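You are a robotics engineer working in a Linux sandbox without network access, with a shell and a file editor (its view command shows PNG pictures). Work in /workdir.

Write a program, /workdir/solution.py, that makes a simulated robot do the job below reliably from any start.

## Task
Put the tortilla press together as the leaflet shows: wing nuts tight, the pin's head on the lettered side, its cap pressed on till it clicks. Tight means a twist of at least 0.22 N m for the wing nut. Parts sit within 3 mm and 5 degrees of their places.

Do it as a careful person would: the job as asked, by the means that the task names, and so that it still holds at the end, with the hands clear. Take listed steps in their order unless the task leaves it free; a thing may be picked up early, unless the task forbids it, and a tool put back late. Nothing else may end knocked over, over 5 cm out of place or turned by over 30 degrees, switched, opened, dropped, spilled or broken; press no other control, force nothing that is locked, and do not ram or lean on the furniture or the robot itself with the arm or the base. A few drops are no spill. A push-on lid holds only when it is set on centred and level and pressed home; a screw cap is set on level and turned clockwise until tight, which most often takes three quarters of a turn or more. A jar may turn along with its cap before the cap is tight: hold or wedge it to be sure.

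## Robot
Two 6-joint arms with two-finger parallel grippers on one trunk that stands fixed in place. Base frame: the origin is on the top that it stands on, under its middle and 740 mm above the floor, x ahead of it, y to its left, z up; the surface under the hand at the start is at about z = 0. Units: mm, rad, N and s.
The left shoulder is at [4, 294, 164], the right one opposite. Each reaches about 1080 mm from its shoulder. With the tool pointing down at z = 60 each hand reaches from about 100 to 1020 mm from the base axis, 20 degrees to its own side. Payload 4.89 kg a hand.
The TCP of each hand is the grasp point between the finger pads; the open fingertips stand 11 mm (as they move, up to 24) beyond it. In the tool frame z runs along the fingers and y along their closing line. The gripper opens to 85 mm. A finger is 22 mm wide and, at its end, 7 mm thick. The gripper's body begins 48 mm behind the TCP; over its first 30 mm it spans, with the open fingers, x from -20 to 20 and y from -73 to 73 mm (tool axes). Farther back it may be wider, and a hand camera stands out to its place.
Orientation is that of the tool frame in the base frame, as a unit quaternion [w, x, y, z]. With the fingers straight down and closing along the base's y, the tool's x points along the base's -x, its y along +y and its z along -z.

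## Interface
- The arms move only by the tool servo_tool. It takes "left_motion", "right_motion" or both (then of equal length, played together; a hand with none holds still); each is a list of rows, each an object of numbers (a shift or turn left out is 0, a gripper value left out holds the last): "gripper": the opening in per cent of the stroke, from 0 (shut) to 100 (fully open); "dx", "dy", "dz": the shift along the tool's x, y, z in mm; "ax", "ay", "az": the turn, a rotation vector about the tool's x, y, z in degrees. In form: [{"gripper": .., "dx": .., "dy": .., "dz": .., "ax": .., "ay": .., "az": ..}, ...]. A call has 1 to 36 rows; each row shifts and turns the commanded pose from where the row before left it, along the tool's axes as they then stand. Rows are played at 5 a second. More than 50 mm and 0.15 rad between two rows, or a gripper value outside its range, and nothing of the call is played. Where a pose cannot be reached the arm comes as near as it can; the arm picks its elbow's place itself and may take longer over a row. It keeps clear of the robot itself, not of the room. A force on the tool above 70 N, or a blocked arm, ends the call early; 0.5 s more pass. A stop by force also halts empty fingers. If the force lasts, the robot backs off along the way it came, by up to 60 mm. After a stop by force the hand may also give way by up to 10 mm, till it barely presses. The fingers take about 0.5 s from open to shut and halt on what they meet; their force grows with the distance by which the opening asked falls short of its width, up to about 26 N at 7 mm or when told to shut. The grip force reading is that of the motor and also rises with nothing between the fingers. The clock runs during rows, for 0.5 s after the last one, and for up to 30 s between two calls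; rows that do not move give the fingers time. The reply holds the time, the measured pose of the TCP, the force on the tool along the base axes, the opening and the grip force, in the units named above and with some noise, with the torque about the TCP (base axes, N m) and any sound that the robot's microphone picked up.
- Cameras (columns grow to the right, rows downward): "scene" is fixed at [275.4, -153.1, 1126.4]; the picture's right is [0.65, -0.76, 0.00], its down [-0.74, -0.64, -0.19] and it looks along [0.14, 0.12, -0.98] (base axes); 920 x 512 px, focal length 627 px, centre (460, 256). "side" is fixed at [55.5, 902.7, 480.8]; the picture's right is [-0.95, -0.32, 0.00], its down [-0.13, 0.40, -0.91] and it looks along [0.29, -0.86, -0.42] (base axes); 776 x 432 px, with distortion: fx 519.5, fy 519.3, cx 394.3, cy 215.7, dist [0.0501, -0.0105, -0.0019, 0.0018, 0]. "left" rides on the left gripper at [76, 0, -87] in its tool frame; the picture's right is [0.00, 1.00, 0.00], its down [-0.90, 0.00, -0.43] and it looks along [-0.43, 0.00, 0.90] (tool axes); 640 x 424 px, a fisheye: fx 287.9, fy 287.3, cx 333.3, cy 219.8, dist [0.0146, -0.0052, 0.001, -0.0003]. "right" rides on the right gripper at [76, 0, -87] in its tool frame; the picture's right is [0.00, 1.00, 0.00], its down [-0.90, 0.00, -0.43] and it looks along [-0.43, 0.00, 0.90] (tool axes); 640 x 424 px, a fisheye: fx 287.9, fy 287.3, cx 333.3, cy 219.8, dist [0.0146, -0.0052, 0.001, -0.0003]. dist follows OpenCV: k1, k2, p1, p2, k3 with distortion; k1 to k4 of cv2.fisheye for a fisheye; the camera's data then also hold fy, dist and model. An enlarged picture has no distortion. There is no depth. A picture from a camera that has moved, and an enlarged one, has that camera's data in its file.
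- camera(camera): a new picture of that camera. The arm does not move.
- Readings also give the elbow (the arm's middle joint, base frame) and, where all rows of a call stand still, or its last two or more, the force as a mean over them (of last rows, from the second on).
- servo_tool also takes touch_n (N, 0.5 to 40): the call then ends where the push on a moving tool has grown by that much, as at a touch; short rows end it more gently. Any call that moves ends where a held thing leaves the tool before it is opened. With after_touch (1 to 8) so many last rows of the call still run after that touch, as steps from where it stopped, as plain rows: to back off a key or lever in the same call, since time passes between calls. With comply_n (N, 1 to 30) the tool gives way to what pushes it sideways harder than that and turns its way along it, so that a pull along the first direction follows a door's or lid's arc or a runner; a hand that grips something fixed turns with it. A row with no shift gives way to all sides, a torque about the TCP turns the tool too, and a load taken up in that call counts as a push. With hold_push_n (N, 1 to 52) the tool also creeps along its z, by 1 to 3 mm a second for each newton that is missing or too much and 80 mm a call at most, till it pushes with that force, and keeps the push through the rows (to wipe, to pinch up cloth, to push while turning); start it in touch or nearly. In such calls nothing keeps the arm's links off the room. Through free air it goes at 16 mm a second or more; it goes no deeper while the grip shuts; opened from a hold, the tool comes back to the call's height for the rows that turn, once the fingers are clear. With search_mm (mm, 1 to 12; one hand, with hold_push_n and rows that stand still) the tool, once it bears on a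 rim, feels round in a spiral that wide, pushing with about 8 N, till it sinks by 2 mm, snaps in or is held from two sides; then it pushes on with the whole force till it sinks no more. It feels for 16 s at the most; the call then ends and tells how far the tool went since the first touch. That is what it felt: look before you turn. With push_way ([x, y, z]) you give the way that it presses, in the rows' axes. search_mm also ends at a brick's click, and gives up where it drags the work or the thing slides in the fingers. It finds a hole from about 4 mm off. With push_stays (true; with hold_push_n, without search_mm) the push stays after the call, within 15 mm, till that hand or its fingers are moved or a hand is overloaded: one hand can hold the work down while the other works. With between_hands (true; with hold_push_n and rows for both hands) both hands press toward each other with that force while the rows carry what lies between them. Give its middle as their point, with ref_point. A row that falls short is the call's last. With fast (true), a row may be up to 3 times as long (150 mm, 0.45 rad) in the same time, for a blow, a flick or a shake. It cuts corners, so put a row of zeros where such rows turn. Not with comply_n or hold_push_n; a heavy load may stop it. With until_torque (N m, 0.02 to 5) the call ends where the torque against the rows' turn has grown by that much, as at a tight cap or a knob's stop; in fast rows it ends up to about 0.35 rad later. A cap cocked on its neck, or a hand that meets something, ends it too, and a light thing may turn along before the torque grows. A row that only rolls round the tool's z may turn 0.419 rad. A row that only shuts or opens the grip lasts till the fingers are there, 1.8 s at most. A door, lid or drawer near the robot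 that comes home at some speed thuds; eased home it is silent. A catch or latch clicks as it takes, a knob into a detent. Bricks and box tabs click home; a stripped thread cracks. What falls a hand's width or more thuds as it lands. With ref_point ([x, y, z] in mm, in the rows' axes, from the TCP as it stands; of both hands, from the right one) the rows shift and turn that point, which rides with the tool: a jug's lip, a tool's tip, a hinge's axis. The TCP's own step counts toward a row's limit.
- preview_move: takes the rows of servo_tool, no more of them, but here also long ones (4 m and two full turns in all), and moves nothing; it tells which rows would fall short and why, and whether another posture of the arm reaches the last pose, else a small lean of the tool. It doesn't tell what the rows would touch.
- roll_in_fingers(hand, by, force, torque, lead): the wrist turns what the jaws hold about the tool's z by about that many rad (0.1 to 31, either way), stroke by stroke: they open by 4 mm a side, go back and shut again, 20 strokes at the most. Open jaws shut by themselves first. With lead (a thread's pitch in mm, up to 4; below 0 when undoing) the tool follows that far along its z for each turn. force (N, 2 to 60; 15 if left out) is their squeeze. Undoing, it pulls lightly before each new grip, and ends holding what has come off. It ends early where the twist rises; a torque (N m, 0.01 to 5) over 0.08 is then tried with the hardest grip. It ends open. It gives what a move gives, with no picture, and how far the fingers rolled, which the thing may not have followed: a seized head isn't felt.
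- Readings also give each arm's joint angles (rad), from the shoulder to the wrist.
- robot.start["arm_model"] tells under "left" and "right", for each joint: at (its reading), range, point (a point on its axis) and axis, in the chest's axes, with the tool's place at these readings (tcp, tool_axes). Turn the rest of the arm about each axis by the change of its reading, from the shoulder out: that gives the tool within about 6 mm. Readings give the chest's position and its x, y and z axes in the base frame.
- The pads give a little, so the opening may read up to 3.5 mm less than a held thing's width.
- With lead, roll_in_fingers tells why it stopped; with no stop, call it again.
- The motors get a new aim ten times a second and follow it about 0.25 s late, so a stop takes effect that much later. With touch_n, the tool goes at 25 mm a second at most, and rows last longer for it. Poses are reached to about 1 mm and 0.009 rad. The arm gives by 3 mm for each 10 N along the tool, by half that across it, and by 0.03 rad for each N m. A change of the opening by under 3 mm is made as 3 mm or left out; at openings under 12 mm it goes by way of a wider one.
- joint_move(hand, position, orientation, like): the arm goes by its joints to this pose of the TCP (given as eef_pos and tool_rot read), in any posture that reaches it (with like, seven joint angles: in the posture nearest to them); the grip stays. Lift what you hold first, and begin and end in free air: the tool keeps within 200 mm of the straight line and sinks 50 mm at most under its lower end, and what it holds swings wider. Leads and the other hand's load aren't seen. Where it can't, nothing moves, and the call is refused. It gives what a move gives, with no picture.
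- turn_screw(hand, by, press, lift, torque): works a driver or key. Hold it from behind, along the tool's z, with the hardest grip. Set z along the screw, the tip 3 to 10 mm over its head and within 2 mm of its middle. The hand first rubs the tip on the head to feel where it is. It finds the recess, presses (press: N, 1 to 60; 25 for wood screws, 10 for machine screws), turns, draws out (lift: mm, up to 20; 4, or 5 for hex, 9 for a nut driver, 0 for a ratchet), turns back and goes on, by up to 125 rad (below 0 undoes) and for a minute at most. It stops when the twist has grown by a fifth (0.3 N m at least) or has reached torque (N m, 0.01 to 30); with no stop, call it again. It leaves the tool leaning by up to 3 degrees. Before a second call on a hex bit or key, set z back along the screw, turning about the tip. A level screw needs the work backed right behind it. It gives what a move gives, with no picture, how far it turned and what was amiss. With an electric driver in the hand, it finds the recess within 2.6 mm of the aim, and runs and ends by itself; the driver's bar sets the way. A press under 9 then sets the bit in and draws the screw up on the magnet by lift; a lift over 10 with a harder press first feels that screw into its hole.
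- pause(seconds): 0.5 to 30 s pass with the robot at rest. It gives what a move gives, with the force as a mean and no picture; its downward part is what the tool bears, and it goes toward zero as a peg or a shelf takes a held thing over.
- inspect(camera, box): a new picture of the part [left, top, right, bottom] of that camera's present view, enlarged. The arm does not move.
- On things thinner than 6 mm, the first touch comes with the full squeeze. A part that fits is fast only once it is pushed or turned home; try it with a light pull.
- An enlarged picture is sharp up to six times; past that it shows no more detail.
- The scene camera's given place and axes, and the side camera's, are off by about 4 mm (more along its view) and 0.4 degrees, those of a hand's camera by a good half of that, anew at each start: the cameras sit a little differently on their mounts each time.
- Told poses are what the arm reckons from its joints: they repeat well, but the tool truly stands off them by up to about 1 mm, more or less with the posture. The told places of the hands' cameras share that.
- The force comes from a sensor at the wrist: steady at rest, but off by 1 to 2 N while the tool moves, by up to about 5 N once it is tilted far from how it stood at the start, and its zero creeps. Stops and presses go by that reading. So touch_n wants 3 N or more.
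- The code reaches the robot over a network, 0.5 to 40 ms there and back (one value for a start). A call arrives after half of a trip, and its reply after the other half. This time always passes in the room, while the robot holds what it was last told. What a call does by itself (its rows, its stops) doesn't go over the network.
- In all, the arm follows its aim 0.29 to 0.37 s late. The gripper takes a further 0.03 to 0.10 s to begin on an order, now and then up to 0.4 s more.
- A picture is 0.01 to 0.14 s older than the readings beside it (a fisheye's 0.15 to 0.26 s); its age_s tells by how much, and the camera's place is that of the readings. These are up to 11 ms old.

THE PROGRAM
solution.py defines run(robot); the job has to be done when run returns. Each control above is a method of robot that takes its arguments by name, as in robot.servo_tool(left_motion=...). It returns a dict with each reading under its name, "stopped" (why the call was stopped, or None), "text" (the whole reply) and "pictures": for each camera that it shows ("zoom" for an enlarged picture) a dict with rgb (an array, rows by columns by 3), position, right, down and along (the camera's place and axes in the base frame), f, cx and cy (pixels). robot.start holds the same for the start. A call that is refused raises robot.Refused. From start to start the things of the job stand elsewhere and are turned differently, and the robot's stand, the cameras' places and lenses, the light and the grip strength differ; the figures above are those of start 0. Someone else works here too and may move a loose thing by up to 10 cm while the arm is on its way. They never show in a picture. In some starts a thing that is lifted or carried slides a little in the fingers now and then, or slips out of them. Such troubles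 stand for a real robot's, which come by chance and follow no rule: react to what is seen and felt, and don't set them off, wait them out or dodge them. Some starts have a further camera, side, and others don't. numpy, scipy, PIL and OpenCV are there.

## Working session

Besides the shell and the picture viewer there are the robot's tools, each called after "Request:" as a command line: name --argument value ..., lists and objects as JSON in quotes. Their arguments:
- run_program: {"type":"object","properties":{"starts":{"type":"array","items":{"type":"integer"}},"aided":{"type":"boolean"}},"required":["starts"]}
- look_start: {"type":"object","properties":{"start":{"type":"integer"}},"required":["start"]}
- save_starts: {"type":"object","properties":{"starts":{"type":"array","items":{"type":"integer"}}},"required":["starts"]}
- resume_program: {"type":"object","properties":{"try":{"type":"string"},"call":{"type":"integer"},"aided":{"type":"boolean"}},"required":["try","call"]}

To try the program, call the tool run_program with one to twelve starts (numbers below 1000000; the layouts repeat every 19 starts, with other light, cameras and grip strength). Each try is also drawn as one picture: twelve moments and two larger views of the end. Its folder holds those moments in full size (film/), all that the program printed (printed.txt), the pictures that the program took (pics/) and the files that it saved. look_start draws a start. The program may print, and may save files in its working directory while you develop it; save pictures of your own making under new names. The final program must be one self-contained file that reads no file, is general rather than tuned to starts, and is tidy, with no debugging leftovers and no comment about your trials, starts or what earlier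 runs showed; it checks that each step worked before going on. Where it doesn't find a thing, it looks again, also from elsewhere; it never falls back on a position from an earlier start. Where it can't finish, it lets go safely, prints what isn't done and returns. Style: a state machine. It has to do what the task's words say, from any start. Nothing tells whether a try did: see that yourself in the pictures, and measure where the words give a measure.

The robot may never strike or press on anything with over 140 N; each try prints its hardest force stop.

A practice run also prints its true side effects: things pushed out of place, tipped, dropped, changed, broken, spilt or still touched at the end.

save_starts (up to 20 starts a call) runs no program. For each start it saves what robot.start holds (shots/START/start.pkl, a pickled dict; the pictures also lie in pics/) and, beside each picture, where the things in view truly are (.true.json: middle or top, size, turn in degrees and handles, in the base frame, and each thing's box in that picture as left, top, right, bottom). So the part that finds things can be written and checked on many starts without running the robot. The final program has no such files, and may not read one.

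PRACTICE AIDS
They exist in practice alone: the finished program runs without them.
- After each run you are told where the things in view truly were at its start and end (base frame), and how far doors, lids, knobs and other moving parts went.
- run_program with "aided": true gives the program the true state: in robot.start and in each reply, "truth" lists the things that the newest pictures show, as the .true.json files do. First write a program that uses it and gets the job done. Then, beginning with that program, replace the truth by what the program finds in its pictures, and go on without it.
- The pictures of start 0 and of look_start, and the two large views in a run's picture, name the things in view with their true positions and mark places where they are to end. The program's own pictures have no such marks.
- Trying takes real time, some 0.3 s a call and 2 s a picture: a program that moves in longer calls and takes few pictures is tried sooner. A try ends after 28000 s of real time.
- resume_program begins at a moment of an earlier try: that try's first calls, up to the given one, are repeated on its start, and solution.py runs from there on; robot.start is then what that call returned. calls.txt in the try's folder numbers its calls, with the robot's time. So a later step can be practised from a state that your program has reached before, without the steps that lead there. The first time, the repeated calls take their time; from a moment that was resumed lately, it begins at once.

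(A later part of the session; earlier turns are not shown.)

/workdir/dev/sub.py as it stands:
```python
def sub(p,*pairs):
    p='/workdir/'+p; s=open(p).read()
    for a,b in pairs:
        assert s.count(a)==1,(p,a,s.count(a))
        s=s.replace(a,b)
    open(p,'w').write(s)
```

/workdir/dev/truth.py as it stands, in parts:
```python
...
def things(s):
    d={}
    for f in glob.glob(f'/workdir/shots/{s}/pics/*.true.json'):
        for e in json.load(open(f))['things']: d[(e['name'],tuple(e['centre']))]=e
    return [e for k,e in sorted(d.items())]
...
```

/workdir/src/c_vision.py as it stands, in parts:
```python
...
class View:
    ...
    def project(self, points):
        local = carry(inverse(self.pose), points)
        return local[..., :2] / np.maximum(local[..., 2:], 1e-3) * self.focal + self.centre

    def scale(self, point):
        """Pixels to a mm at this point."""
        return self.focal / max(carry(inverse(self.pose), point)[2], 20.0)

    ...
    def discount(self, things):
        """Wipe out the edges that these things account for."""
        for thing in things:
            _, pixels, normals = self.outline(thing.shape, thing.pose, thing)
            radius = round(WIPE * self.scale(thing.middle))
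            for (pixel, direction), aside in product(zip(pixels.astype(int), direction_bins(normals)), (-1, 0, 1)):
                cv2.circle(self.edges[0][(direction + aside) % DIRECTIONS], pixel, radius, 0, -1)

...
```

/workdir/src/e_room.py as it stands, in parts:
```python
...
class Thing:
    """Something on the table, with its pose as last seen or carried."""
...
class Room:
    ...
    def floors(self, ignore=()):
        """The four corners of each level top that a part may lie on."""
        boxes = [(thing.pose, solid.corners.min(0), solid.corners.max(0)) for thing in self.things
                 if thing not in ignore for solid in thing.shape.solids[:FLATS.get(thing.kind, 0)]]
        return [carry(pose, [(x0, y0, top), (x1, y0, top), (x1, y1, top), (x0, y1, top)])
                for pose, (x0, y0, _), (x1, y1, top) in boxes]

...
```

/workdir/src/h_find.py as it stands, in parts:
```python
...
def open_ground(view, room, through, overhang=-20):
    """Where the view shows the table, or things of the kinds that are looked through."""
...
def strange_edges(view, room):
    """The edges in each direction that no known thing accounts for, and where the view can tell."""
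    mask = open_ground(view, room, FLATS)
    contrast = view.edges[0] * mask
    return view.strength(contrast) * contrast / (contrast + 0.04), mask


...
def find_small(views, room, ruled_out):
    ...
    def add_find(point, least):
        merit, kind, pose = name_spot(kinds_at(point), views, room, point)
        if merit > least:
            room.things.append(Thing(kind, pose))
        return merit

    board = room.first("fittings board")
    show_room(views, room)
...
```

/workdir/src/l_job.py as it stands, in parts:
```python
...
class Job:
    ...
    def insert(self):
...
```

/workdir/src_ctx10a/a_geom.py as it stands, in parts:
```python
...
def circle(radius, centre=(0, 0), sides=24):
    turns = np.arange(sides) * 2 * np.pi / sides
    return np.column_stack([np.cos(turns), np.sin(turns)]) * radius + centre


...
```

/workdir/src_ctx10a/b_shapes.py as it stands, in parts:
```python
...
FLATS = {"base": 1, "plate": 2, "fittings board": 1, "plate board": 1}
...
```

```bash
cd /workdir && cat src/c_vision.py src/e_room.py src/g_eyes.py
```

```text
# ---------------------------------------------------------------- fitting shapes to pictures

DIRECTIONS = 8
WIPE = 2.5


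def tones(rgb, blur):
    """Logarithmic brightness, redness and yellowness."""
    level = np.log(cv2.GaussianBlur(rgb.astype(np.float32), (0, 0), blur) + 12)
    return np.dstack([level.mean(2), 1.5 * (level[..., 0] - level[..., 1]), level[..., 1] - level[..., 2]])


def edge_maps(image, window=11):
    """Contrast of the crisp edges across each direction, and the level of the grain."""
    gx, gy = cv2.Sobel(image, -1, 1, 0, scale=1 / 8), cv2.Sobel(image, -1, 0, 1, scale=1 / 8)
    xx, xy, yy = (gx * gx).sum(2), (gx * gy).sum(2), (gy * gy).sum(2)
    maps = []
    for t in np.arange(DIRECTIONS) * np.pi / DIRECTIONS:
        across = float(np.cos(t) ** 2) * xx + float(np.sin(2 * t)) * xy + float(np.sin(t) ** 2) * yy
        sharp = np.sqrt(np.maximum(0, across - 1.5 * (xx + yy - across)))
        maps.append(cv2.morphologyEx(sharp, cv2.MORPH_TOPHAT, np.ones((window, window), np.uint8)))
    return np.array(maps), float(np.sqrt(np.median(xx + yy)))


def direction_bins(normals):
    return np.round(np.arctan2(normals[:, 1], normals[:, 0]) * DIRECTIONS / np.pi).astype(int) % DIRECTIONS


def fisheye_pixels(lens, points):
    """Where points, given in the camera's frame, lie in its wide picture."""
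    slant = np.arctan2(np.linalg.norm(points[..., :2], axis=-1, keepdims=True), points[..., 2:])
    bent = slant * (1 + sum(k * slant ** (2 * n + 2) for n, k in enumerate(lens["dist"])))
    return unit(points[..., :2]) * bent * (lens["f"], lens["fy"]) + (lens["cx"], lens["cy"])


class View:
    """An enlarged picture with its camera's pose and what may stand in the way.

    The blockers are (thing or None, shape, pose) as they stood then, the fingers first.
    """

    def __init__(self, picture, pose, blockers, capsules):
        self.rgb, self.pose, self.blockers, self.capsules = picture["rgb"], pose, blockers, capsules
        self.focal = picture["f"]
        self.centre = np.array([picture["cx"], picture["cy"]]) - 0.5
        self.size = np.array(self.rgb.shape[1::-1])

    @cached_property
    def tones(self):
        return tones(self.rgb, 1.2)

    @cached_property
    def edges(self):
        return edge_maps(self.tones)

    @cached_property
    def robot_mask(self):
        """Where the robot's own links and fingers stand in the picture."""
        _, fingers, tool = self.blockers[0]
        mask = self.silhouette(fingers.solids, tool, 2)
        for *middle, radius in beads(self.capsules):
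            depth = carry(inverse(self.pose), middle)[2]
            if depth > 2 * radius:
                slant = np.linalg.norm(middle - self.pose[:3, 3]) / depth
                cv2.circle(mask, self.project(middle).astype(int), int((radius + 22) * slant * self.scale(middle)), 1, -1)
        return mask

    def silhouette(self, solids, pose, grow=0.0):
        """Where the solids, grown by so many mm, stand in the picture."""
        mask = np.zeros(self.size[::-1], np.uint8)
        for solid in solids:
            corners = carry(pose, solid.corners)
            if carry(inverse(self.pose), corners)[:, 2].min() > 15:
                hull = cv2.convexHull(np.round(self.project(corners)).astype(np.int32))
                cv2.fillConvexPoly(mask, hull, 1)
                cv2.polylines(mask, [hull], True, 1, 1 + round(2 * grow * self.scale(corners.mean(0))))
        return mask

    def contains(self, pixels):
        return ((pixels > 3) & (pixels < self.size - 4)).all(-1)

    def colours(self, points, thing=None):
        """The tones at those of the points that are in sight."""
        pixels = np.round(self.project(points)).astype(int)
        seen = self.contains(pixels) & ~self.covered(points, thing)
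        return self.tones[pixels[seen, 1], pixels[seen, 0]]

    def strength(self, contrast):
        grain = self.edges[1]
        return np.clip((contrast - 0.8 * grain) / (0.004 + 1.5 * grain), 0, 1)

    def project(self, points):
        local = carry(inverse(self.pose), points)
        return local[..., :2] / np.maximum(local[..., 2:], 1e-3) * self.focal + self.centre

    def scale(self, point):
        """Pixels to a mm at this point."""
        return self.focal / max(carry(inverse(self.pose), point)[2], 20.0)

    def mind(self, things):
        """Take the things as blockers, a little low so that none hides what lies on it."""
        self.blockers[1:] = [(thing, thing.shape, moved(thing.pose, -2 * Z)) for thing in things]

    def discount(self, things):
        """Wipe out the edges that these things account for."""
        for thing in things:
            _, pixels, normals = self.outline(thing.shape, thing.pose, thing)
            radius = round(WIPE * self.scale(thing.middle))
            for (pixel, direction), aside in product(zip(pixels.astype(int), direction_bins(normals)), (-1, 0, 1)):
                cv2.circle(self.edges[0][(direction + aside) % DIRECTIONS], pixel, radius, 0, -1)

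    def covered(self, points, thing):
        """Which of the points are hidden by anything but this thing."""
        hidden = np.zeros(len(points), bool)
        for owner, shape, pose in self.blockers:
            if owner is None or owner is not thing:
                back = inverse(pose)
                hidden |= shape.hides(carry(back, points), carry(back, self.pose[:3, 3]), 0.5)
        return hidden

    def outline(self, shape, pose, thing=None, blocked=True):
        """The shape's edge points in sight: index, pixel and direction across the edge."""
        index = shape.outline(carry(inverse(pose), self.pose[:3, 3]))
        points = carry(pose, shape.points[index])
        pixels = self.project(points)
        along = self.project(points + 0.1 * shape.tangents[index] @ pose[:3, :3].T) - pixels
        keep = self.contains(pixels) & (np.linalg.norm(along, axis=1) > 0.03 * self.scale(carry(pose, shape.centre)))
        if blocked:
            keep[keep] = ~self.covered(points[keep], thing)
        return index[keep], pixels[keep], unit(along[keep])[:, ::-1] * (1, -1)

    def nearest_edges(self, pixels, normals, reach):
        """Offset (px) to the likeliest edge across each point, and its strength."""
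        steps = np.arange(-reach - 1, reach + 2)
        stack = self.edges[0].reshape(-1, self.size[0])
        rows = direction_bins(normals)[:, None] * self.size[1]
        profile = 0
        for aside in (-2, 0, 2):
            spots = (pixels + aside * normals[:, ::-1] * (1, -1))[:, None] + steps[:, None] * normals[:, None]
            spots = np.clip(spots, 0, self.size - 1.01)
            profile = profile + cv2.remap(stack, spots[..., 0].astype(np.float32),
                                          (spots[..., 1] + rows).astype(np.float32), cv2.INTER_LINEAR) / 3
        before, middle, after = profile[:, :-2], profile[:, 1:-1], profile[:, 2:]
        peaks = np.where((middle >= after) & (middle > before), middle, 0)
        merit = (self.strength(peaks) + 0.3 * peaks / (peaks + 0.03)) * np.exp(-(steps[1:-1] / reach) ** 2)
        pick = np.arange(len(pixels)), merit.argmax(1)
        curve = np.minimum(before[pick] - 2 * middle[pick] + after[pick], -1e-9)
        offset = steps[1:-1][pick[1]] + np.clip(0.5 * (before[pick] - after[pick]) / curve, -0.5, 0.5)
        return offset, self.strength(peaks[pick])


def refine(sights, pose, pivot, spread, reaches=(2.5, 1.5, 1.0, 0.6), thing=None, prior=None):
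    """Move the pose till the edges of each (shape, view) lie on those of the picture.

    The spread says how far, in mm and degrees about the pivot's axes, it may stray from the prior.
    """
    prior = pose if prior is None else prior
    stiffness = 1 / np.r_[spread[:3], np.radians(spread[3:])] ** 2
    back = inverse(pivot)
    for reach in reaches:
        slopes, misses, trust = [], [], []
        for shape, view in sights:
            index, pixels, normals = view.outline(shape, pose, thing)
            if len(index) < 4:
                continue
            points = carry(back @ pose, shape.points[index])
            scale = view.scale(carry(pivot, points.mean(0)))
            offset, strength = view.nearest_edges(pixels, normals, max(3, round(reach * scale)))
            moves = [np.tile(axis, (len(points), 1)) for axis in (X, Y, Z)]
            moves += [np.cross(axis, points) for axis in (X, Y, Z)]
            slopes.append(np.column_stack(
                [np.sum((view.project(carry(pivot, points + 1e-3 * move)) - pixels) * normals, 1) for move in moves])
                / (1e-3 * scale))
            misses.append(offset / scale)
            weights = shape.weights[index]
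            trust.append(strength * weights * 1500 / max(weights.sum(), 60))
        if not slopes:
            break
        slopes, misses, trust = np.vstack(slopes), np.concatenate(misses), np.concatenate(trust)
        strayed = untwist(back @ pose @ inverse(prior) @ pivot)
        step = np.zeros(6)
        for width in reach * np.array([1, 0.7, 0.5, 0.4, 0.35, 0.35]):
            weighted = slopes.T * trust / (1 + ((slopes @ step - misses) / width) ** 2) ** 2
            step = np.linalg.solve(weighted @ slopes + np.diag(stiffness), weighted @ misses - stiffness * strayed)
        pose = pivot @ twist(step) @ back @ pose
    return pose


def support(shape, pose, views, thing=None, slack=0.35):
    """The share of the shape's edges in sight that the pictures bear out."""
    found, total = 0.0, 5.0
    for view in views:
        index, pixels, normals = view.outline(shape, pose, thing)
        if len(index):
            width = max(1.3, slack * view.scale(carry(pose, shape.points[index].mean(0))))
            offset, strength = view.nearest_edges(pixels, normals, int(1.5 * width + 2))
            found += shape.weights[index] @ (strength * np.exp(-(offset / width) ** 4))
            total += shape.weights[index].sum()
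    return found / total


def slide(shape, poses, views, reach, thing=None, grid=0.8):
    """Shift each pose, all about the same middle, to where it matches best; best ones first."""
    middle = carry(poses[0], shape.centre)
    offsets = np.stack(np.meshgrid(*[np.arange(-round(r / grid / k), round(r / grid / k) + 1) * grid * k
                                     for r, k in zip(reach, (1, 1, 2))]), -1).reshape(-1, 3)
    tables = []
    for view in views:
        zoom = min(1.0, 1 / (grid * view.scale(middle)))
        cells = np.round((view.project(middle + offsets) - view.project(middle)) * zoom).astype(int)
        border = int(np.abs(cells).max()) + 1
        kernel = np.ones((2 * round(0.7 / zoom) + 1,) * 2, np.uint8)
        maps = [cv2.resize(cv2.dilate(view.strength(cv2.blur(m, (3, 3))), kernel), None, fx=zoom, fy=zoom,
                           interpolation=cv2.INTER_AREA) for m in view.edges[0]]
        maps = np.pad([cv2.GaussianBlur(m, (0, 0), 0.7) for m in maps], ((0, 0), (border,) * 2, (border,) * 2))
        windows = np.lib.stride_tricks.sliding_window_view(maps, (2 * border + 1,) * 2, (1, 2))
        tables.append((view, zoom, cells + border, windows))
    ranked = []
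    for pose in poses:
        found, total = np.zeros(len(offsets)), 5.0
        for view, zoom, cells, windows in tables:
            index, pixels, normals = view.outline(shape, pose, thing, blocked=len(poses) == 1)
            some = slice(None, None, len(index) // 150 + 1)
            x, y = np.minimum((pixels[some] + 0.5) * zoom, np.array(windows.shape[2:0:-1]) - 1).astype(int).T
            weights = shape.weights[index[some]].astype(np.float32) * some.step
            table = np.tensordot(weights, windows[direction_bins(normals[some]), y, x], 1)
            found += table[cells[:, 1], cells[:, 0]]
            total += weights.sum()
        best = found.argmax()
        ranked.append((found[best] / total, moved(pose, offsets[best])))
    return [pose for _, pose in sorted(ranked, key=lambda entry: -entry[0])]


# ---------------------------------------------------------------- the room

TABLE_WIDTH, TRUNK_FRONT = 1200.0, 135.0
MAST = np.array([[0, 0, 20, 0, 0, 60, 75], [0, 0, 60, -20, 0, 1000, 20]], float)


class Trouble(Exception):
    """A step did not go as it should."""


class Mishap(Trouble):
    """A thing has been moved or has slipped, through no fault of the plan."""


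class Thing:
    """Something on the table, with its pose as last seen or carried."""

    def __init__(self, kind, pose):
        self.kind, self.shape, self.pose, self.examined = kind, SHAPES[kind], pose, False
        self.berth = 12.0 if kind == "leaflet" else 0.0

    @property
    def middle(self):
        return carry(self.pose, self.shape.centre)

    def distance(self, balls):
        return self.shape.distance(carry(inverse(self.pose), balls[:, :3]), balls[:, 3] + self.berth / 2)


class Room:
    """The table with its things, and the walls ahead and to the right with their shelf and sill."""

    def __init__(self):
        self.things = []
        self.front, self.right = np.inf, -np.inf

    def all(self, kind):
        return [thing for thing in self.things if thing.kind == kind]

    def first(self, kind):
        return next(iter(self.all(kind)), None)

    def wall_distance(self, balls):
        x, y, z, radius = balls.T
        shelf = np.maximum(self.front - 235 - x, 770 - z)
        sill = np.max([y - self.right - 60, x - self.front + 600, 320 - z], 0)
        return float((np.min([self.front - 8 - x, y - self.right - 2, shelf, sill], 0) - radius).min())

    def thing_distance(self, balls, ignore=()):
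        return min([float((balls[:, 2] - balls[:, 3]).min())]
                   + [thing.distance(balls) for thing in self.things if thing not in ignore])

    def depth(self, point):
        """How far the point lies inside the table or a thing; below zero in the open."""
        return -self.thing_distance(np.append(point, 0)[None])

    def hand_distance(self, tool, width, ignore=()):
        """The least gap between the hand, finely modelled, and the table or a thing on it."""
        fingers, points = jaws(round(width))
        world = carry(tool, points)
        least = float(world[:, 2].min())
        for thing in self.things:
            if thing not in ignore and np.linalg.norm(thing.middle - tool[:3, 3]) < thing.shape.radius + 170:
                near = thing.shape.distance(carry(inverse(thing.pose), world), thing.berth)
                if near < 12:
                    near = min(near, fingers.distance(carry(inverse(tool) @ thing.pose, thing.shape.skin)))
                least = min(least, near)
        return least

    def hides(self, points, eye, skip=None):
        """Whether a tall thing stands between the eye and any of the points."""
        return any(thing.shape.hides(carry(inverse(thing.pose), points), carry(inverse(thing.pose), eye), 0).any()
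                   for thing in self.things if thing is not skip and thing.kind in ("base", "plate", "lever", "leaflet"))

    def floors(self, ignore=()):
        """The four corners of each level top that a part may lie on."""
        boxes = [(thing.pose, solid.corners.min(0), solid.corners.max(0)) for thing in self.things
                 if thing not in ignore for solid in thing.shape.solids[:FLATS.get(thing.kind, 0)]]
        return [carry(pose, [(x0, y0, top), (x1, y0, top), (x1, y1, top), (x0, y1, top)])
                for pose, (x0, y0, _), (x1, y1, top) in boxes]

    def height(self, point, ignore=()):
        """The top of whatever flat thing lies under the point."""
        return max((floor[:, 2].mean() for floor in self.floors(ignore) if cv2.pointPolygonTest(
            floor[:, :2].astype(np.float32), (float(point[0]), float(point[1])), False) > 0), default=0.0)


# ---------------------------------------------------------------- looking

def calibrate(arm):
    """Find how the camera truly sits on the hand, from the finger pads at two openings. Gives their support."""
    sights = []
    for width, spots, size in ((21.25, (0,), 66), (STROKE, (-45, 45), 58)):
        arm.open(width)
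        arm.call([{}])
        pads, links = Shape(finger_pads(width, rounded=True), spacing=0.7), Shape(finger_links(width), spacing=9.0)
        for spot in spots:
            view = arm.zoom(carry(arm.pose, (4, spot, fingertip(width) - 22)), size)
            view.pose, view.blockers = CAMERA_MOUNT, [(None, links, frame())]
            sights.append((pads, view))
    fits = [refine(sights, shift(*CAMERA_MOUNT[:3, :3] @ offset), CAMERA_MOUNT, (3, 3, 5, 0.3, 0.3, 0.3),
                   (3, 2, 1, 0.6, 0.4, 0.3), prior=frame())
            for offset in product((0, -3.5, 3.5), (0, -3.5, 3.5), (0, -3, 3, -7, 7))]
    shares = [np.mean([support(shape, fit, [view], slack=0.15) for shape, view in sights]) for fit in fits]
    arm.mount = inverse(fits[np.argmax(shares)]) @ CAMERA_MOUNT
    return max(shares)


def sighting(point, distance, slant, yaw, pitch=0.0):
    """The tool pose whose camera sees the point so far off and so many degrees from the tool's z."""
    spot = CAMERA_MOUNT[:3, 3] + distance * np.array([-np.sin(np.radians(slant)), 0, np.cos(np.radians(slant))])
    return upright(point, yaw, pitch) @ shift(*-spot)


def viewpoint(arm, point, distance, way, apart, near, thing):
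    """The best free pose to see the point from, with a clear sight where there is one; or None.

    The camera should stand so many degrees apart from the way, and the joints near to those given.
    """
    options, spots = [], point + np.column_stack([circle(5, sides=4), np.full(4, 4)])
    for far, slant, yaw, pitch in product((1, 1.35), (0, 27), range(-180, 180, 30), (0, 22, -22)):
        pose = sighting(point, far * distance, slant, yaw, pitch)
        joints = arm.linkage.solve(pose)
        if joints is not None:
            astray = abs(angle(arm.eye(pose)[:3, 3] - point, way) - apart)
            options.append((astray / 3 + effort(near, joints) + 6 * far, pose))
    poses = [pose for _, pose in sorted(options, key=lambda option: option[0])]
    clear = (pose for pose in poses if not arm.room.hides(spots, arm.eye(pose)[:3, 3], thing))
    return next((pose for pose in chain(clear, poses) if arm.reaches(pose) is not None), None)


def look(arm, point, size, way=Z, apart=0.0, near=None, thing=None):
    """A close picture of what lies within the size (mm) round the point."""
    near = arm.joints if near is None else near
    pose = viewpoint(arm, point, max(160, 1.1 * size), way, apart, near, thing)
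    if pose is None:
        raise Trouble(f"the {arm.name} hand has no sight of a thing")
    arm.travel(pose)
    return arm.zoom(point, size)


def look_twice(arm, point, size, near=None, thing=None):
    """Close pictures from above and aslant."""
    first = look(arm, point, size, near=near, thing=thing)
    return [first, look(arm, point, size, first.pose[:3, 3] - point, 30, near, thing)]
```

```bash
cd /workdir && cat dev/t51.py dev/t48.py dev/par.sh; diff src_ctx10a/h_find.py src/h_find.py
```

```text
# first surveys replayed from scratch, against what the run itself later saw closely / the truth
import t48
from t48 import *
runs=sorted(os.path.basename(d) for d in glob.glob('/workdir/runs/'+os.environ.get('PAT','03[458]_start*')))
for d in runs[int(sys.argv[1])::2]:
    D=runlog(d); calls=survey_calls(d)[0]; views=[view_at(D,n) for n in calls]
    snap=[e['snap'] for e in D['log'] if e['what']=='snap' and e['snap']['n']>=calls[-1]][0]
    job=state(d,snap['n']); ref=[Thing(k,p) for k,p,e in snap['things']]
    job.room.things[:]=[Thing('unseen',frame())]; job.surveys=0; t0=time.time(); do_survey(job,views)
    bad=[]
    for t in ref:
        m=min([np.linalg.norm(t.middle-o.middle) for o in job.room.all(t.kind)],default=999)
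        if m>6: bad.append((t.kind,t.middle.round().tolist(),round(m),[o.middle.round().tolist() for o in job.room.all(t.kind)]))
    print(d,len(ref),len(job.room.things),bad,f'{time.time()-t0:.0f}s',flush=True)
# replay of surveys that follow a drop:  cases() -> (run, calls, kind)
from lib import *
import re
cv2.setNumThreads(1)
def true_pose(e):
    kind=KIND.get(e['name'],e['name']); return kind,np.array(e['centre'],float),e.get('tilt'),e.get('yaw')
def cases(pat='03[58]_start*'):
    out=[]
    for d in sorted(glob.glob('/workdir/runs/'+pat)):
        d=os.path.basename(d); S=survey_calls(d); kind=None; k=0
        for l in open(f'/workdir/runs/{d}/trace.txt'):
            m=re.match(r'setback: the (\w+) slipped',l)
            if m: kind=m.group(1); k=0
            if l.startswith('tick_off'): kind=None
            if l.startswith('survey') and kind:
                n=int(l.split()[2]); s=[s for s in S if s[0]>n][0]
                if k<2 or (d.endswith('1029') and n>330 and k<8): out.append((d,s,kind))
                k+=1
    return out
def replay(d,calls,kind):
    D=runlog(d); job=state(d,calls[0]); views=[view_at(D,n) for n in calls]
    snaps=[e['snap'] for e in D['log'] if e['what']=='snap' and e['snap']['n']<=calls[0]]
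    T={}
    for c in D['calls']:
        if c[0] in calls and c[3].get('truth'):
            t=c[3]['truth']
            for e in (t['things'] if isinstance(t,dict) else t): T[e['name'],tuple(np.round(e['centre']))]=true_pose(e)
    true=[t for t in T.values() if t[0]==kind and all(np.linalg.norm(p.middle-t[1])>6 for p in job.placed if p.kind==kind)]
    loose=[t for t in job.room.all(kind) if t not in job.placed]
    gone=[t for t in loose if all(np.linalg.norm(t.middle-e[1])>8 for e in true)]
    for t in gone: job.room.things.remove(t)
    true=[e for e in true if all(np.linalg.norm(t.middle-e[1])>8 for t in loose)] or true
    job.thing=None; job.surveys=5
    return job,views,true
def do_survey(job,views):
    it=iter(views)
    for a in job.arms: a.travel=a.open=lambda *x:None; a.free_near=lambda p:p; a.picture=lambda box:next(it)
    job.park=lambda a:None; job.survey()
if __name__=='__main__':
    for d,calls,kind in [c for c in cases(os.environ.get("PAT","03[58]_start*")) if c[2] in os.environ.get("KINDS","block nut washer pin cap")][int(sys.argv[1])::2]:
        job,views,true=replay(d,calls,kind); t0=time.time(); do_survey(job,views)
        found=[t.middle for t in job.room.all(kind) if t not in job.placed]
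        miss=[min([np.linalg.norm(f-e[1]) for f in found],default=999) for e in true]
        print(d,calls[0],kind,[(e[1].round().tolist(),e[2] and round(e[2])) for e in true],'miss',np.round(miss),'' if max(miss,default=0)<10 else f'<<< {np.round(found).tolist()}',f'{time.time()-t0:.0f}s',flush=True)
#!/bin/bash
export OMP_NUM_THREADS=1 OPENBLAS_NUM_THREADS=1; cd /workdir/dev
python3 $1 ${2:-0,1,2,3,4,5,6,7,8} > /tmp/a.txt 2>&1 &  python3 $1 ${3:-9,10,11,12,13,14,15,16,18} > /tmp/b.txt 2>&1; wait; cat /tmp/a.txt /tmp/b.txt
17a18,20
> # The degrees by which a large thing may swing round, lean and roll when it falls.
> FALLS = {"plate": (range(-40, 41, 5), (0, 13, -13, 26, -26), (0, 15, -15)),
>          "lever": (range(-90, 90, 3), (0, 8, -8, 16, -16, 25, -25), (0,))}
40c43
<         margin = 16 if thing.kind == "leaflet" else 3.5
---
>         margin = 9 if thing.kind == "leaflet" else 3.5
129,130c132,135
< def find_flat(kind, views, room, ruled_out, fallen=False):
<     """The best pose of a large thing with a flat top, and how well the pictures bear it out.
---
> def best_large(kind, poses, views):
>     """Of these poses of a large thing, the one that the pictures bear out best: (merit, pose)."""
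>     fits = [(support(SHAPES[kind], pose, views, slack=1.5) * colour_fit(kind, pose, views), pose) for pose in poses]
>     return max(fits, key=lambda fit: fit[0], default=(0.0, None))
132,133c137,139
<     A fallen thing may lie aslant, and on the press.
<     """
---
> 
> def find_flat(kind, views, room, ruled_out):
>     """The best pose of a large thing with a flat top that lies level: (merit, pose)."""
136,139c142,144
<     masks = [open_ground(view, room, FLATS if fallen else BOARDS, 40) for view in views]
<     leans = [turn(Y, degrees) for degrees in ((0, 13, -13) if fallen else (0,))]
<     fits, loose = [(0.0, frame())], [thing for thing in room.things if thing.kind not in BOARDS]
<     for height in range(36, 110, 14) if fallen else heights:
---
>     masks = [open_ground(view, room, BOARDS, 40) for view in views]
>     poses, loose = [], [thing for thing in room.things if thing.kind not in BOARDS]
>     for height in heights:
141,147c146,164
<             if not allowed(kind, np.array([x, y, 0]), ruled_out) or (kind in BOARDS and room.height((x, y), loose)):
<                 continue
<             for flip, lean in product(range(0, 360, 90 if abs(size[0] - size[1]) <= 10 else 180), leans):
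<                 pose = shift(x, y, height) @ turn(Z, yaw + flip) @ lean @ shift(*np.negative(middle))
<                 pose = fit_large(kind, pose, views, fallen=fallen)
<                 fits.append((support(SHAPES[kind], pose, views, slack=1.5) * colour_fit(kind, pose, views), pose))
<     return max(fits, key=lambda fit: fit[0])
---
>             if allowed(kind, np.array([x, y, 0]), ruled_out) and not (kind in BOARDS and room.height((x, y), loose)):
>                 poses += [fit_large(kind, shift(x, y, height) @ flip @ turn(Z, yaw) @ shift(*np.negative(middle)), views)
>                           for flip in spins(Z, 90 if abs(size[0] - size[1]) <= 10 else 180)]
>     return best_large(kind, poses, views)
> 
> 
> def find_fallen(lost, views, room, ruled_out):
>     """The best pose of a large thing that fell: aslant or on the press near there, else level: (merit, pose)."""
>     shape, yaw, poses = lost.shape, heading(lost.pose[:3, 0]), []
>     lies = [turn(Z, yaw + swing) @ turn(Y, lean) @ turn(X, roll) @ shift(*-shape.centre)
>             for swing, lean, roll in product(*FALLS[lost.kind])]
>     show_room(views, room)
>     for height in range(15, 115, 16):
>         placed = [moved(lie, (*lost.middle[:2], height)) for lie in lies]
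>         poses += [fit_large(lost.kind, pose, views, (9, 6, 4, 2.5, 1.5), fallen=True)
>                   for pose in slide(shape, placed, views, (120, 120, 0), grid=3)[:6]]
>     poses = [pose for pose in poses
>              if room.depth(middle := carry(pose, shape.centre)) < 0 and allowed(lost.kind, middle, ruled_out)]
>     return max(best_large(lost.kind, poses, views), find_flat(lost.kind, views, room, ruled_out), key=lambda fit: fit[0])
180c197
< SURE = {"block": 0.7, "washer": 0.75, "nut": 0.58, "pin": 0.58, "cap": 0.65, "plate": 0.5, "lever": 0.5}
---
> SURE = {"block": 0.7, "washer": 0.75, "nut": 0.58, "pin": 0.58, "cap": 0.65, "plate": 0.5, "lever": 0.6}
207,208d223
<     for corner in np.reshape(room.floors(), (-1, 3)):
<         cv2.circle(mask, view.project(corner).astype(int), round(7.5 * view.scale(corner)), 0, -1)
259,264c274,280
<         share, pose = identify(kind, LIES[kind][0], views, point, (shape.radius, shape.radius, 8), 1.6, tries=3)[0]
<         inside = sum(np.sum(edges * view.silhouette(shape.solids, pose, 2.5)) for edges, view in zip(strange, views))
<         covered = inside / (1e-6 + sum(np.sum(edges) for edges in strange))
<         red = redness(kind, pose, views)
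<         suits = red > 0.6 if kind == "cap" else 0.15 < red < 1.0 if kind == "block" else red < 0.6
<         options.append((share * covered ** 0.5 * (1 if suits else 0.4), kind, pose))
---
>         for share, pose in identify(kind, LIES[kind][0], views, point, (shape.radius, shape.radius, 8), 1.6, tries=3):
>             inside = sum(np.sum(edges * view.silhouette(shape.solids, pose, 2.5)) for edges, view in zip(strange, views))
>             covered = inside / (1e-6 + sum(np.sum(edges) for edges in strange))
>             red = redness(kind, pose, views)
>             suits = red > 0.6 if kind == "cap" else 0.15 < red < 1.0 if kind == "block" else red < 0.6
>             buried = room.depth(carry(pose, shape.centre)) > 4
>             options.append((share * covered ** 0.5 * (1 if suits else 0.4) * (0.6 if buried else 1), kind, pose))
```

```bash
cd /workdir && cat > /tmp/e1.py <<'EOF'
import sys; sys.path.insert(0,'dev')
from sub import sub
sub('src/h_find.py',
('''    mask = open_ground(view, room, FLATS)
    contrast''','''    mask = open_ground(view, room, FLATS)
    for corner in np.reshape(room.floors(), (-1, 3)):
        cv2.circle(mask, view.project(corner).astype(int), round(7.5 * view.scale(corner)), 0, -1)
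    contrast'''),
('''        if merit > least:
            room.things.append(Thing(kind, pose))
        return merit''','''        if merit > least:
            room.things.append(Thing(kind, pose))
            for view in views:
                view.discount(room.things[-1:])
        return merit'''))
EOF
python3 /tmp/e1.py; cat dev/lib.py | head -60; cat dev/build.sh; cat dev/inj2.py; PAT='03[458]_start*' dev/par.sh t51.py 0 1
```

```text
< truncated: earlier output is in /tmp/bash_jobs.1000/8b9a73a9738e/stdout >
p['f']+(p['cx'],p['cy'])
    u=(u-.5).reshape(len(xs),len(ys),2).astype(np.float32)
    return cv2.remap(np.ascontiguousarray(p['rgb'][:,:,::-1]),u[...,0],u[...,1],cv2.INTER_LINEAR)
def runlog(d):
    D=pickle.load(open(f'/workdir/runs/{d}/log.pkl','rb')); D['dir']=d; return D
def png(d,call):
    return np.ascontiguousarray(cv2.imread(pngs(d)[call])[:,:,::-1])
@lru_cache(None)
def pngs(d):
    fs=sorted((f for f in glob.glob(f'/workdir/runs/{d}/pics/*.png') if not os.path.basename(f).startswith('000')),key=lambda f:int(os.path.basename(f).split('_')[0]))
    cs=[c[0] for c in runlog(d)['calls'] if c[1] in('inspect','camera')]
    return dict(zip(cs[::-1],fs[::-1]))
def unpack(d,v,width=85):
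    if 'in_hand' in v: return View(dict(rgb=png(d,v['call']),f=v['f'],cx=v['c'][0],cy=v['c'][1]),v['pose'],[(None,jaws(v['width'])[0],v['tool'])]+[(None,SHAPES[k],p) for k,p in v['in_hand']],v['capsules'])
    return View(dict(rgb=png(d,v['call']),f=v['f'],cx=v['c'][0],cy=v['c'][1]),v['pose'],[(None,jaws(width)[0],v['tool'])],[])
def gam(rgb,g=.7): return np.ascontiguousarray((255*(rgb[:,:,::-1]/255.)**g).astype(np.uint8))
DATA={int(d.split('start')[1]):os.path.basename(d) for d in glob.glob('/workdir/runs/00[79]_start*')}
def surveys(d):
    D=runlog(d); out=[]; st=D['start']; Ls={h:Linkage(st['arm_model'][h],np.array(st['chest position'])) for h in('left','right')}
    for e in D['log']:
        if e['what']=='survey':
            v=unpack(d,e['view'])
            r=[c[3] for c in D['calls'] if c[0]<e['view']['call'] and c[1]=='servo_tool'][-1]
            v.capsules=np.vstack([MAST]+[Ls[h].capsules(np.delete(r[h+'_joint angles'],2))[0][:4] for h in Ls]); out.append(v)
    return out
KIND={'press base':'base','top plate':'plate','press lever':'lever','lever pin':'pin','bearing block':'block','pin cap':'cap','wing nut':'nut','press leaflet':'leaflet'}
def truths(d,kind):
    return [e for l in runlog(d)['log'] if l['what']=='truth' for e in l['things'] if KIND.get(e['name'],e['name'])==kind]
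def wides(d):
    return [(dict(e['pic'],rgb=png(d,e['pic']['call'])),e['pose']) for e in runlog(d)['log'] if e['what']=='wide']

def camera_pose(picture):
    axes = np.column_stack([picture["right"], picture["down"], picture["along"]])
    return frame(picture["position"], Rotation.from_matrix(axes).as_matrix())



def state(d,call):
#!/bin/bash
# usage: build.sh [dev tail file]   (no argument: the final program)
cd /workdir
if [ -z "$1" ]; then cat src/*.py > solution.py; else cat src/*.py dev/harness.py "$@" > solution.py; fi
python3 -c "import ast;ast.parse(open('solution.py').read())" && wc -l solution.py

import os, re
# place index -> share of the carrying way at which the part is let fall
TABLE = {0: [(7,.95),(4,.7)], 3: [(1,.8),(5,.95)], 4: [(0,.7),(3,.9)], 6: [(2,.92),(8,.9)], 8: [(6,.8),(9,.9)], 10: [(7,.8),(3,.3)],
         11: [(1,.6),(6,.95)], 13: [(7,.9),(5,.7)], 14: [(8,.7),(4,.93)], 17: [(0,.97),(9,.6)]}
_m = re.search(r'start(\d+)', os.getcwd()); TODO = list(TABLE.get(int(_m.group(1)) % 19, [])) if _m else []
_align, _follow = Job.align, Arm.follow
def align(self):
    hit = [e for e in TODO if e[0] == self.places.index(self.place)]
    if hit: TODO.remove(hit[0]); CUR['drop'] = hit[0][1]
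    return _align(self)
def follow(self, poses):
    share = CUR.pop('drop', None) if self.load else None
    if share is None: return _follow(self, poses)
    steps = [step for start, end in zip([self.pose] + poses, poses) for step in between(start, end, 49.5, 8.5)]
    k = max(1, int(share * len(steps))); rows = rows_through(self.pose, steps[:k]); load, self.load = self.load, None
    if len(rows) > 30: self.call(rows[:-25]); rows = rows[-25:]
    self.call(rows + [{'gripper': (self.width + 14) / .85}, {}, {}]); self.load = load
    print('setback INJECT', load.kind, share, carry(self.pose @ self.hold, load.shape.centre).round())
    self.call([{'gripper': 0}, {}, {}])
    return _follow(self, steps[k - 1:])
Job.align, Arm.follow = align, follow
Still running in the background as job /tmp/bash_jobs.1000/8b9a73a9738e (pid 29292).
```

```bash
cd /workdir && cat src/k_skills.py
```

```text
# ---------------------------------------------------------------- looking closely

# Where to look at a part, as points in its frame and the size round them.
DETAILS = {"plate": [((0, 52, 9), 70), ((0, -52, 9), 70), ((BAR_X, 0, 30), 170)],
           "lever": [((10, 0, 0), 80), ((70, 0, 0), 110)], "pin": [((0, 0, 15), 60), ((0, 0, 70), 70)]}


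def details(thing):
    whole = [(thing.shape.centre, 2 * thing.shape.radius + 24)]
    return [(carry(thing.pose, point), size) for point, size in DETAILS.get(thing.kind, whole)]


def best_fit(thing, starts, views, reach, spread):
    """The best fit of the thing near any of the start poses: (support, pose)."""
    fits = []
    for start in starts:
        for pose in (start, slide(thing.shape, [start], views, reach, thing)[0]):
            pose = fit_small(thing.kind, pose, views, (3, 2, 1.2, 0.7), thing, spread)
            fits.append((support(thing.shape, pose, views, thing, 0.6), pose))
    return max(fits, key=lambda fit: fit[0])


def best_lie(thing, views):
    """The best fit of a small thing in any of the ways that it may lie: (support, pose)."""
    fits = [identify(thing.kind, lies, views, thing.middle, (13, 13, 8), 0.9, thing)[0] for lies in LIES[thing.kind]]
    return max(fits, key=lambda fit: fit[0])


def best_tumble(thing, views):
    """The best fit of a small thing, however it is turned: (support, pose)."""
    rough = identify(thing.kind, TUMBLES[thing.kind], views, thing.middle, (14, 14, 18), 2.0, thing, 12)
    return best_fit(thing, [pose for _, pose in rough[:3]], views, (2, 2, 2), (3, 3, 3, 10, 10, 10))


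def best_lever_lie(thing, views):
    """The best fit of the lever, trying it rolled, aslant and slid along till one is good: (support, pose)."""
    rocked, rolled = ([turn(X, roll) for roll in rolls] for rolls in ((0, 8, -8), range(0, 180, 15)))
    aslant = [roll @ turn(axis, lean) for roll, axis, lean in product(rolled[::2], (Y, Z), (4, -4))]
    slid = [shift(x) for x in range(-24, 25, 6)]
    middle, best = shift(*thing.shape.centre), (0.0, thing.pose)
    for changes, reach in ((rocked, (8, 8, 10)), (rolled, (8, 8, 10)), (aslant, (10, 10, 26)), (rolled, (8, 8, 10)),
                           (slid, (3, 3, 3))):
        starts = [best[1] @ middle @ change @ flip @ inverse(middle) for flip in spins(Z, 180) for change in changes]
        best = max(best, best_fit(thing, starts, views, reach, (4, 4, 4, 6, 6, 3)), key=lambda fit: fit[0])
        if best[0] > 0.9:
            break
    return best


def grounded(room, thing, pose):
    """The pose of a small thing, brought to rest on what it is seen close above or in."""
    flat = thing.kind == "washer" and abs(pose[2, 2]) > 0.99
    pose = frame(pose[:3, 3]) if flat else pose
    lowest = min(carry(pose, thing.shape.corners), key=lambda corner: corner[2])
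    floors = [room.height(pose[:3, 3]), RIDGE_TOP] if flat else [room.height(lowest)]
    rise = min((floor - lowest[2] for floor in floors), key=abs)
    return moved(pose, rise * Z) if abs(rise) < 2.5 else pose


def examine(arm, thing):
    """Look closely at how a loose thing lies. Gives the share of its edges that the pictures bear out."""
    if thing.kind == "plate":
        views = look_twice(arm, thing.middle, 270, thing=thing)
        share, pose = best_fit(thing, [thing.pose], views, (10, 10, 10), (4, 4, 4, 2, 2, 3))
    elif thing.kind == "lever":
        aslant = Z + 0.7 * thing.pose[:3, 1] * np.sign(thing.pose[0, 1])
        views = [look(arm, carry(thing.pose, (x, 0, 12)), 110, way, thing=thing)
                 for x, way in ((20, Z), (20, aslant), (218, aslant), (218, Z))]
        share, pose = best_lever_lie(thing, views)
    else:
        size = 2 * thing.shape.radius + 40
        views = look_twice(arm, thing.middle, size, thing=thing)
        share, pose = best_lie(thing, views)
        if share < SURE[thing.kind] + 0.1:
            across = unit(np.cross(Z, views[1].pose[:3, 3] - views[0].pose[:3, 3]))
            views.append(look(arm, thing.middle, size, Z + 0.6 * across, thing=thing))
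            share, pose = best_lie(thing, views)
        if share < SURE[thing.kind] + 0.1:
            tumbled = best_tumble(thing, views)
            share, pose = tumbled if tumbled[0] > max(share, SURE[thing.kind]) + 0.08 else (share, pose)
        if thing.kind == "block":
            alike = [pose @ flip @ roll for flip in spins(Z, 180) for roll in spins(X, 90)]
            share, pose = best_fit(thing, alike, views, (0, 0, 0), (3, 3, 3, 10, 10, 10))
        pose = grounded(arm.room, thing, pose)
    if share > SURE[thing.kind]:
        thing.pose, thing.examined = pose, True
        for board in arm.room.things:
            if board.kind in BOARDS and thing.shape.radius < 30:
                board.pose = refine([(board.shape, view) for view in views], board.pose, frame(thing.middle),
                                    (0.3, 0.3, 0.1, 0.01, 0.01, 0.05), (3, 2, 1.2), board)
    return share


def confirm(arm, thing):
    """From just above, see that the thing still lies where it was, and sharpen its pose."""
    views = [arm.zoom(point, size + 10) for point, size in details(thing)]
    share, pose = best_fit(thing, [thing.pose], views, (4, 4, 0), (3, 3, 0.1, 0.2, 0.2, 3))
    if share < SURE[thing.kind] - 0.1:
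        raise Mishap(f"the {thing.kind} is no longer where it was seen")
    thing.pose = pose


def measure_hold(arm, grip):
    """See how the load sits between the fingers, where it may have slid or swung."""
    load = arm.load
    views = [arm.zoom(point, size) for point, size in details(load)]
    sights, pinch = [(load.shape, view) for view in views], shift(*carry(inverse(grip.tool), grip.point))
    pivot, round_sided = arm.pose @ pinch, load.kind in ("washer", "nut", "cap")

    def fit(start, spread):
        pose = refine(sights, start, pivot, spread, (3, 2, 1.2, 0.7, 0.5), load, load.pose)
        return support(load.shape, pose, views, load, 0.5), pose

    share, pose = fit(load.pose, (2, 0.2, 0.25, 0.5, 1, 1))
    if share < SURE[load.kind] + 0.1:
        starts = [pivot @ turn(Y, swing) @ shift(aside, 0, out) @ turn(X, roll) @ inverse(pivot) @ load.pose
                  for swing in (0, 4, -4, 10, -10, 20, -20, 35, -35) for aside in (0, 4, -4) for out in (0, 4)
                  for roll in ((0, 10, -10) if round_sided else (0,))]
        starts.sort(key=lambda start: -support(load.shape, start, views, load, 1.5))
        spread = (3, 0.3, 3, 8, 12, 8) if round_sided else (4, 0.3, 4, 1, 12, 2)
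        looser = max((fit(start, spread) for start in starts[:10]), key=lambda entry: entry[0])
        share, pose = looser if looser[0] > share + 0.06 else (share, pose)
    if share < SURE[load.kind] - 0.2 or abs(arm.width - arm.held_width) > 3:
        raise Mishap(f"the {load.kind} does not sit in the fingers as it should")
    arm.hold, load.pose = inverse(arm.pose) @ pose, pose


def locate_base(base, place, views):
    """The base's pose, most closely at the landmark of this place; None where that does not show."""
    pivot = base.pose @ shift(*place.sights.mean(0))
    rough = slide(base.shape, [base.pose], views, (9, 9, 2), base)[0]
    rough = refine([(base.shape, view) for view in views], rough, pivot, (3, 3, 1, 0.01, 0.01, 0.5), (3, 2, 1.2), base)
    spread = (1, 1, 1, 0.01, 0.01, 0.5 if len(place.sights) > 1 else 0.01)
    fits = []
    for start in (base.pose, rough):
        pose = slide(place.landmark, [start], views, (2.4, 2.4, 2.4), base, 0.3)[0]
        pose = refine([(place.landmark, view) for view in views], pose, pivot, spread, (0.8, 0.5, 0.4), base)
        fits.append((support(place.landmark, pose, views, base, 0.35), pose))
    share, pose = max(fits, key=lambda fit: fit[0])
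    return pose if share > 0.45 else None


def misplacement(place, base, pose):
    """By how many mm and degrees a part at this pose is off its place."""
    target, centre = base.pose @ place.pose, SHAPES[place.kind].centre
    distance = max(np.linalg.norm(carry(target, point) - carry(pose, point)) for point in (centre, (0, 0, 0)))
    if len(place.twins) > 2:
        return distance, min(angle(pose[:3, 2], (target @ twin)[:3, 2]) for twin in place.twins)
    return distance, min(gap(pose, target @ twin)[1] for twin in place.twins)


# ---------------------------------------------------------------- taking and letting go

def shortfall(arm, goal, way):
    return float((goal[:3, 3] - arm.pose[:3, 3]) @ way)


def lower(arm, goal, way, force=5.0, beyond=0.0):
    """Go along the way to the goal, or till a touch. Gives the mm by which the hand stayed short."""
    touched = arm.feel(way * (shortfall(arm, goal, way) + beyond), force)
    short = shortfall(arm, goal, way)
    if touched:
        arm.glide(moved(arm.pose, -0.5 * way))
    return short


def feel_round(arm, goal, way):
    """With the load on a rim, feel for the hole and push it in. Gives the mm by which the hand stayed short."""
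    arm.call([{}, {}], hold_push_n=9, search_mm=3, push_way=(way @ arm.pose[:3, :3]).tolist())
    astray = np.linalg.norm(np.cross(goal[:3, 3] - arm.pose[:3, 3], way))
    return shortfall(arm, goal, way) if astray < 4.5 and abs(arm.width - arm.held_width) < 1.5 else np.inf


def take(arm, thing, grip, stance):
    """Grip the thing and lift it."""
    spin = inverse(thing.pose) @ stance.part
    way = approach_way(stance.tool)
    arm.open(max(stance.opening, 44))
    arm.travel(moved(stance.tool, -LIFT * way))
    confirm(arm, thing)
    stance.part = thing.pose @ spin
    tool = stance.part @ grip.tool
    # A flat washer or a wing tip on the table is nipped with the corners of the pads, which rest on the table too.
    grazing = thing.kind in ("washer", "nut") and arm.room.hand_distance(tool, grip.width, [thing]) < 1
    arm.open(min(stance.opening, grip.width + 6) if grazing else stance.opening)
    arm.settle(moved(tool, -22 * way), carry(inverse(grip.tool), grip.point), way, 0.4 if grazing else 0.6)
    if grazing:
        arm.feel(way * (shortfall(arm, tool, way) + 3.5), 3.5)
    else:
        lower(arm, tool, way)
    if shortfall(arm, tool, way) > 3:
        raise Trouble(f"the fingers met something on their way to the {thing.kind}")
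    arm.shut((grip.width + 0.5, grip.width - 3.2) if thing.kind == "washer" else ())
    if not max(grip.width - 4.5, 0.8) < arm.width < grip.width + 3:
        raise Trouble(f"the fingers did not close on the {thing.kind}")
    astray = twist(untwist(inverse(arm.pose) @ tool) * (1, 0, 1, 0, 1, 0))
    arm.load, arm.hold, arm.held_width = thing, astray @ inverse(grip.tool), arm.width
    arm.follow(between(arm.pose, moved(arm.pose, -10 * way), 3) + [moved(arm.pose, -back * way) for back in (20, 32, LIFT)])
    measure_hold(arm, grip)


def release(arm, opening=0.0):
    """Open the fingers and draw the hand away."""
    way = approach_way(arm.pose)
    arm.load = None
    arm.open(max(opening, arm.width + 6))
    arm.follow([moved(arm.pose, -back * way) for back in (4, 10, 20, 32, LIFT)])


def set_down(arm, stance):
    """Put the load down where the stance has it, however it now sits in the fingers."""
    thing = arm.load
    tool = moved(stance.tool, carry(stance.part, thing.shape.centre) - carry(stance.tool @ arm.hold, thing.shape.centre))
    if max(gap(arm.pose, moved(tool, 25 * Z)) / np.array([30, 5])) < 1:
        arm.glide(moved(tool, 25 * Z))
    else:
        arm.travel(moved(tool, 25 * Z))
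    lower(arm, tool, -Z, 3.5, 2.0)
    release(arm, stance.opening)
    thing.examined = False


def drag(thing, arm, first, last):
    """Press lightly on the thing with shut fingertips and draw it along."""
    offset = last[:3, 3] - first[:3, 3]
    arm.shut()
    arm.travel(moved(first, 15 * Z))
    if abs(lower(arm, first, -Z, 3.5, 3.0)) > 5:
        raise Trouble(f"the fingers met something on their way to the {thing.kind}")
    pressing = moved(arm.pose, -2 * Z)
    arm.follow([pressing] * 2 + between(pressing, moved(pressing, offset), 5) + [moved(pressing, offset)] * 2)
    arm.glide(moved(arm.pose, LIFT * Z))
    thing.pose, thing.examined = moved(thing.pose, offset), False


# ---------------------------------------------------------------- fastening

NUT_TORQUE = 0.33
HUB_GRIP_HEIGHT = 29.5
PITCH = 1.0
CAP_FORCE = 32.0
GIVE = 0.22


def start_thread(arm):
    """Give the nut on the stud's tip half a turn. Tells whether the thread then holds it against a light pull."""
    down = -arm.pose[2, :3]
    row = dict(zip(("ax", "ay", "az"), (down * STROKE_TURN / 24).tolist()))
    reply = arm.call([row] * 24 + [{}] * 2, hold_push_n=3, push_way=down.tolist(), until_torque=0.2,
                     ref_point=arm.hold[:3, 3].tolist())
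    pushing = arm.force[2]
    arm.glide(moved(arm.pose, 3.4 * Z), 1.2)
    holds = pushing - arm.force[2] > 5
    arm.glide(moved(arm.pose, -2.2 * Z))
    return holds and not reply["stopped"]


def regrip_nut(arm, point, back):
    """Let go of the nut, roll back by so many degrees, and grip it across its hub with the TCP at the point.

    Gives the twist that the wrist reads with nothing in the fingers.
    """
    count = int(back // 23) + 1
    arm.call([{"gripper": 100 * STROKE_OPENING / STROKE}, {}] + [{"az": -back / count}] * count + [{}] * 2)
    idle, square = arm.torque[2], upright(point, heading(-arm.pose[:3, 0]))
    distance, degrees = gap(arm.pose, square)
    rows = rows_through(arm.pose, between(arm.pose, square)) + [{}] * 2 if distance > 0.8 or degrees > 1 else []
    arm.call(rows + [{"gripper": 0}, {}])
    if arm.width < 0.8:
        raise Trouble("the wing nut has come off the stud")
    return idle


def screw_down(arm, seat):
    """Turn the started nut down stroke by stroke, at last in small steps. Tells whether it got tight on its seat."""
    nut, arm.load = arm.load, None
    back = (heading(nut.pose[:3, 0]) - heading(-arm.pose[:3, 0]) - 10) % 180 + 10
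    height, left, snug = nut.pose[2, 3] - seat[2], 0.0, False
    for _ in range(60):
        if left < 3:
            idle = regrip_nut(arm, seat + (max(height, 0) + HUB_GRIP_HEIGHT) * Z, back)
            left, back = left + back, STROKE_TURN
        before, count = heading(arm.pose[:3, 0]), int(left // 15) + 1
        if snug:
            reply = arm.call([{"az": 4}, {}, {}])
        else:
            reply = arm.call([{"az": left / count}] * count + [{}], until_torque=0.1)
        turned = (before - heading(arm.pose[:3, 0]) + 30) % 360 - 30
        left, height = left - turned, height - PITCH * turned / 360
        if snug and arm.torque[2] - idle > NUT_TORQUE:
            return abs(height) < 2.5
        snug = bool(reply["stopped"]) or arm.torque[2] - idle > 0.08
    return False


def press_together(arm, goal, way):
    """Push the held cap along the way while the other hand pushes back as hard. Tells whether it clicked."""
    hands, ways = (arm, arm.partner), (way, -way)

    def push_with(force):
        steps = [np.clip(GIVE * (force - push), -8, 2) for push in pushes]
        rows = [rows_through(hand.pose, [moved(hand.pose, step * along)]) + [{}] * 3
                for hand, step, along in zip(hands, steps, ways)]
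        arm.call(*rows)

    for _ in range(40):
        pushes = [(hand.idle_force - hand.force) @ along for hand, along in zip(hands, ways)]
        if arm.clicked or min(pushes) > CAP_FORCE or shortfall(arm, goal, way) < -8:
            break
        push_with(max(min(pushes), 0) + 4.5)
    push_with(0)
    return arm.clicked
```

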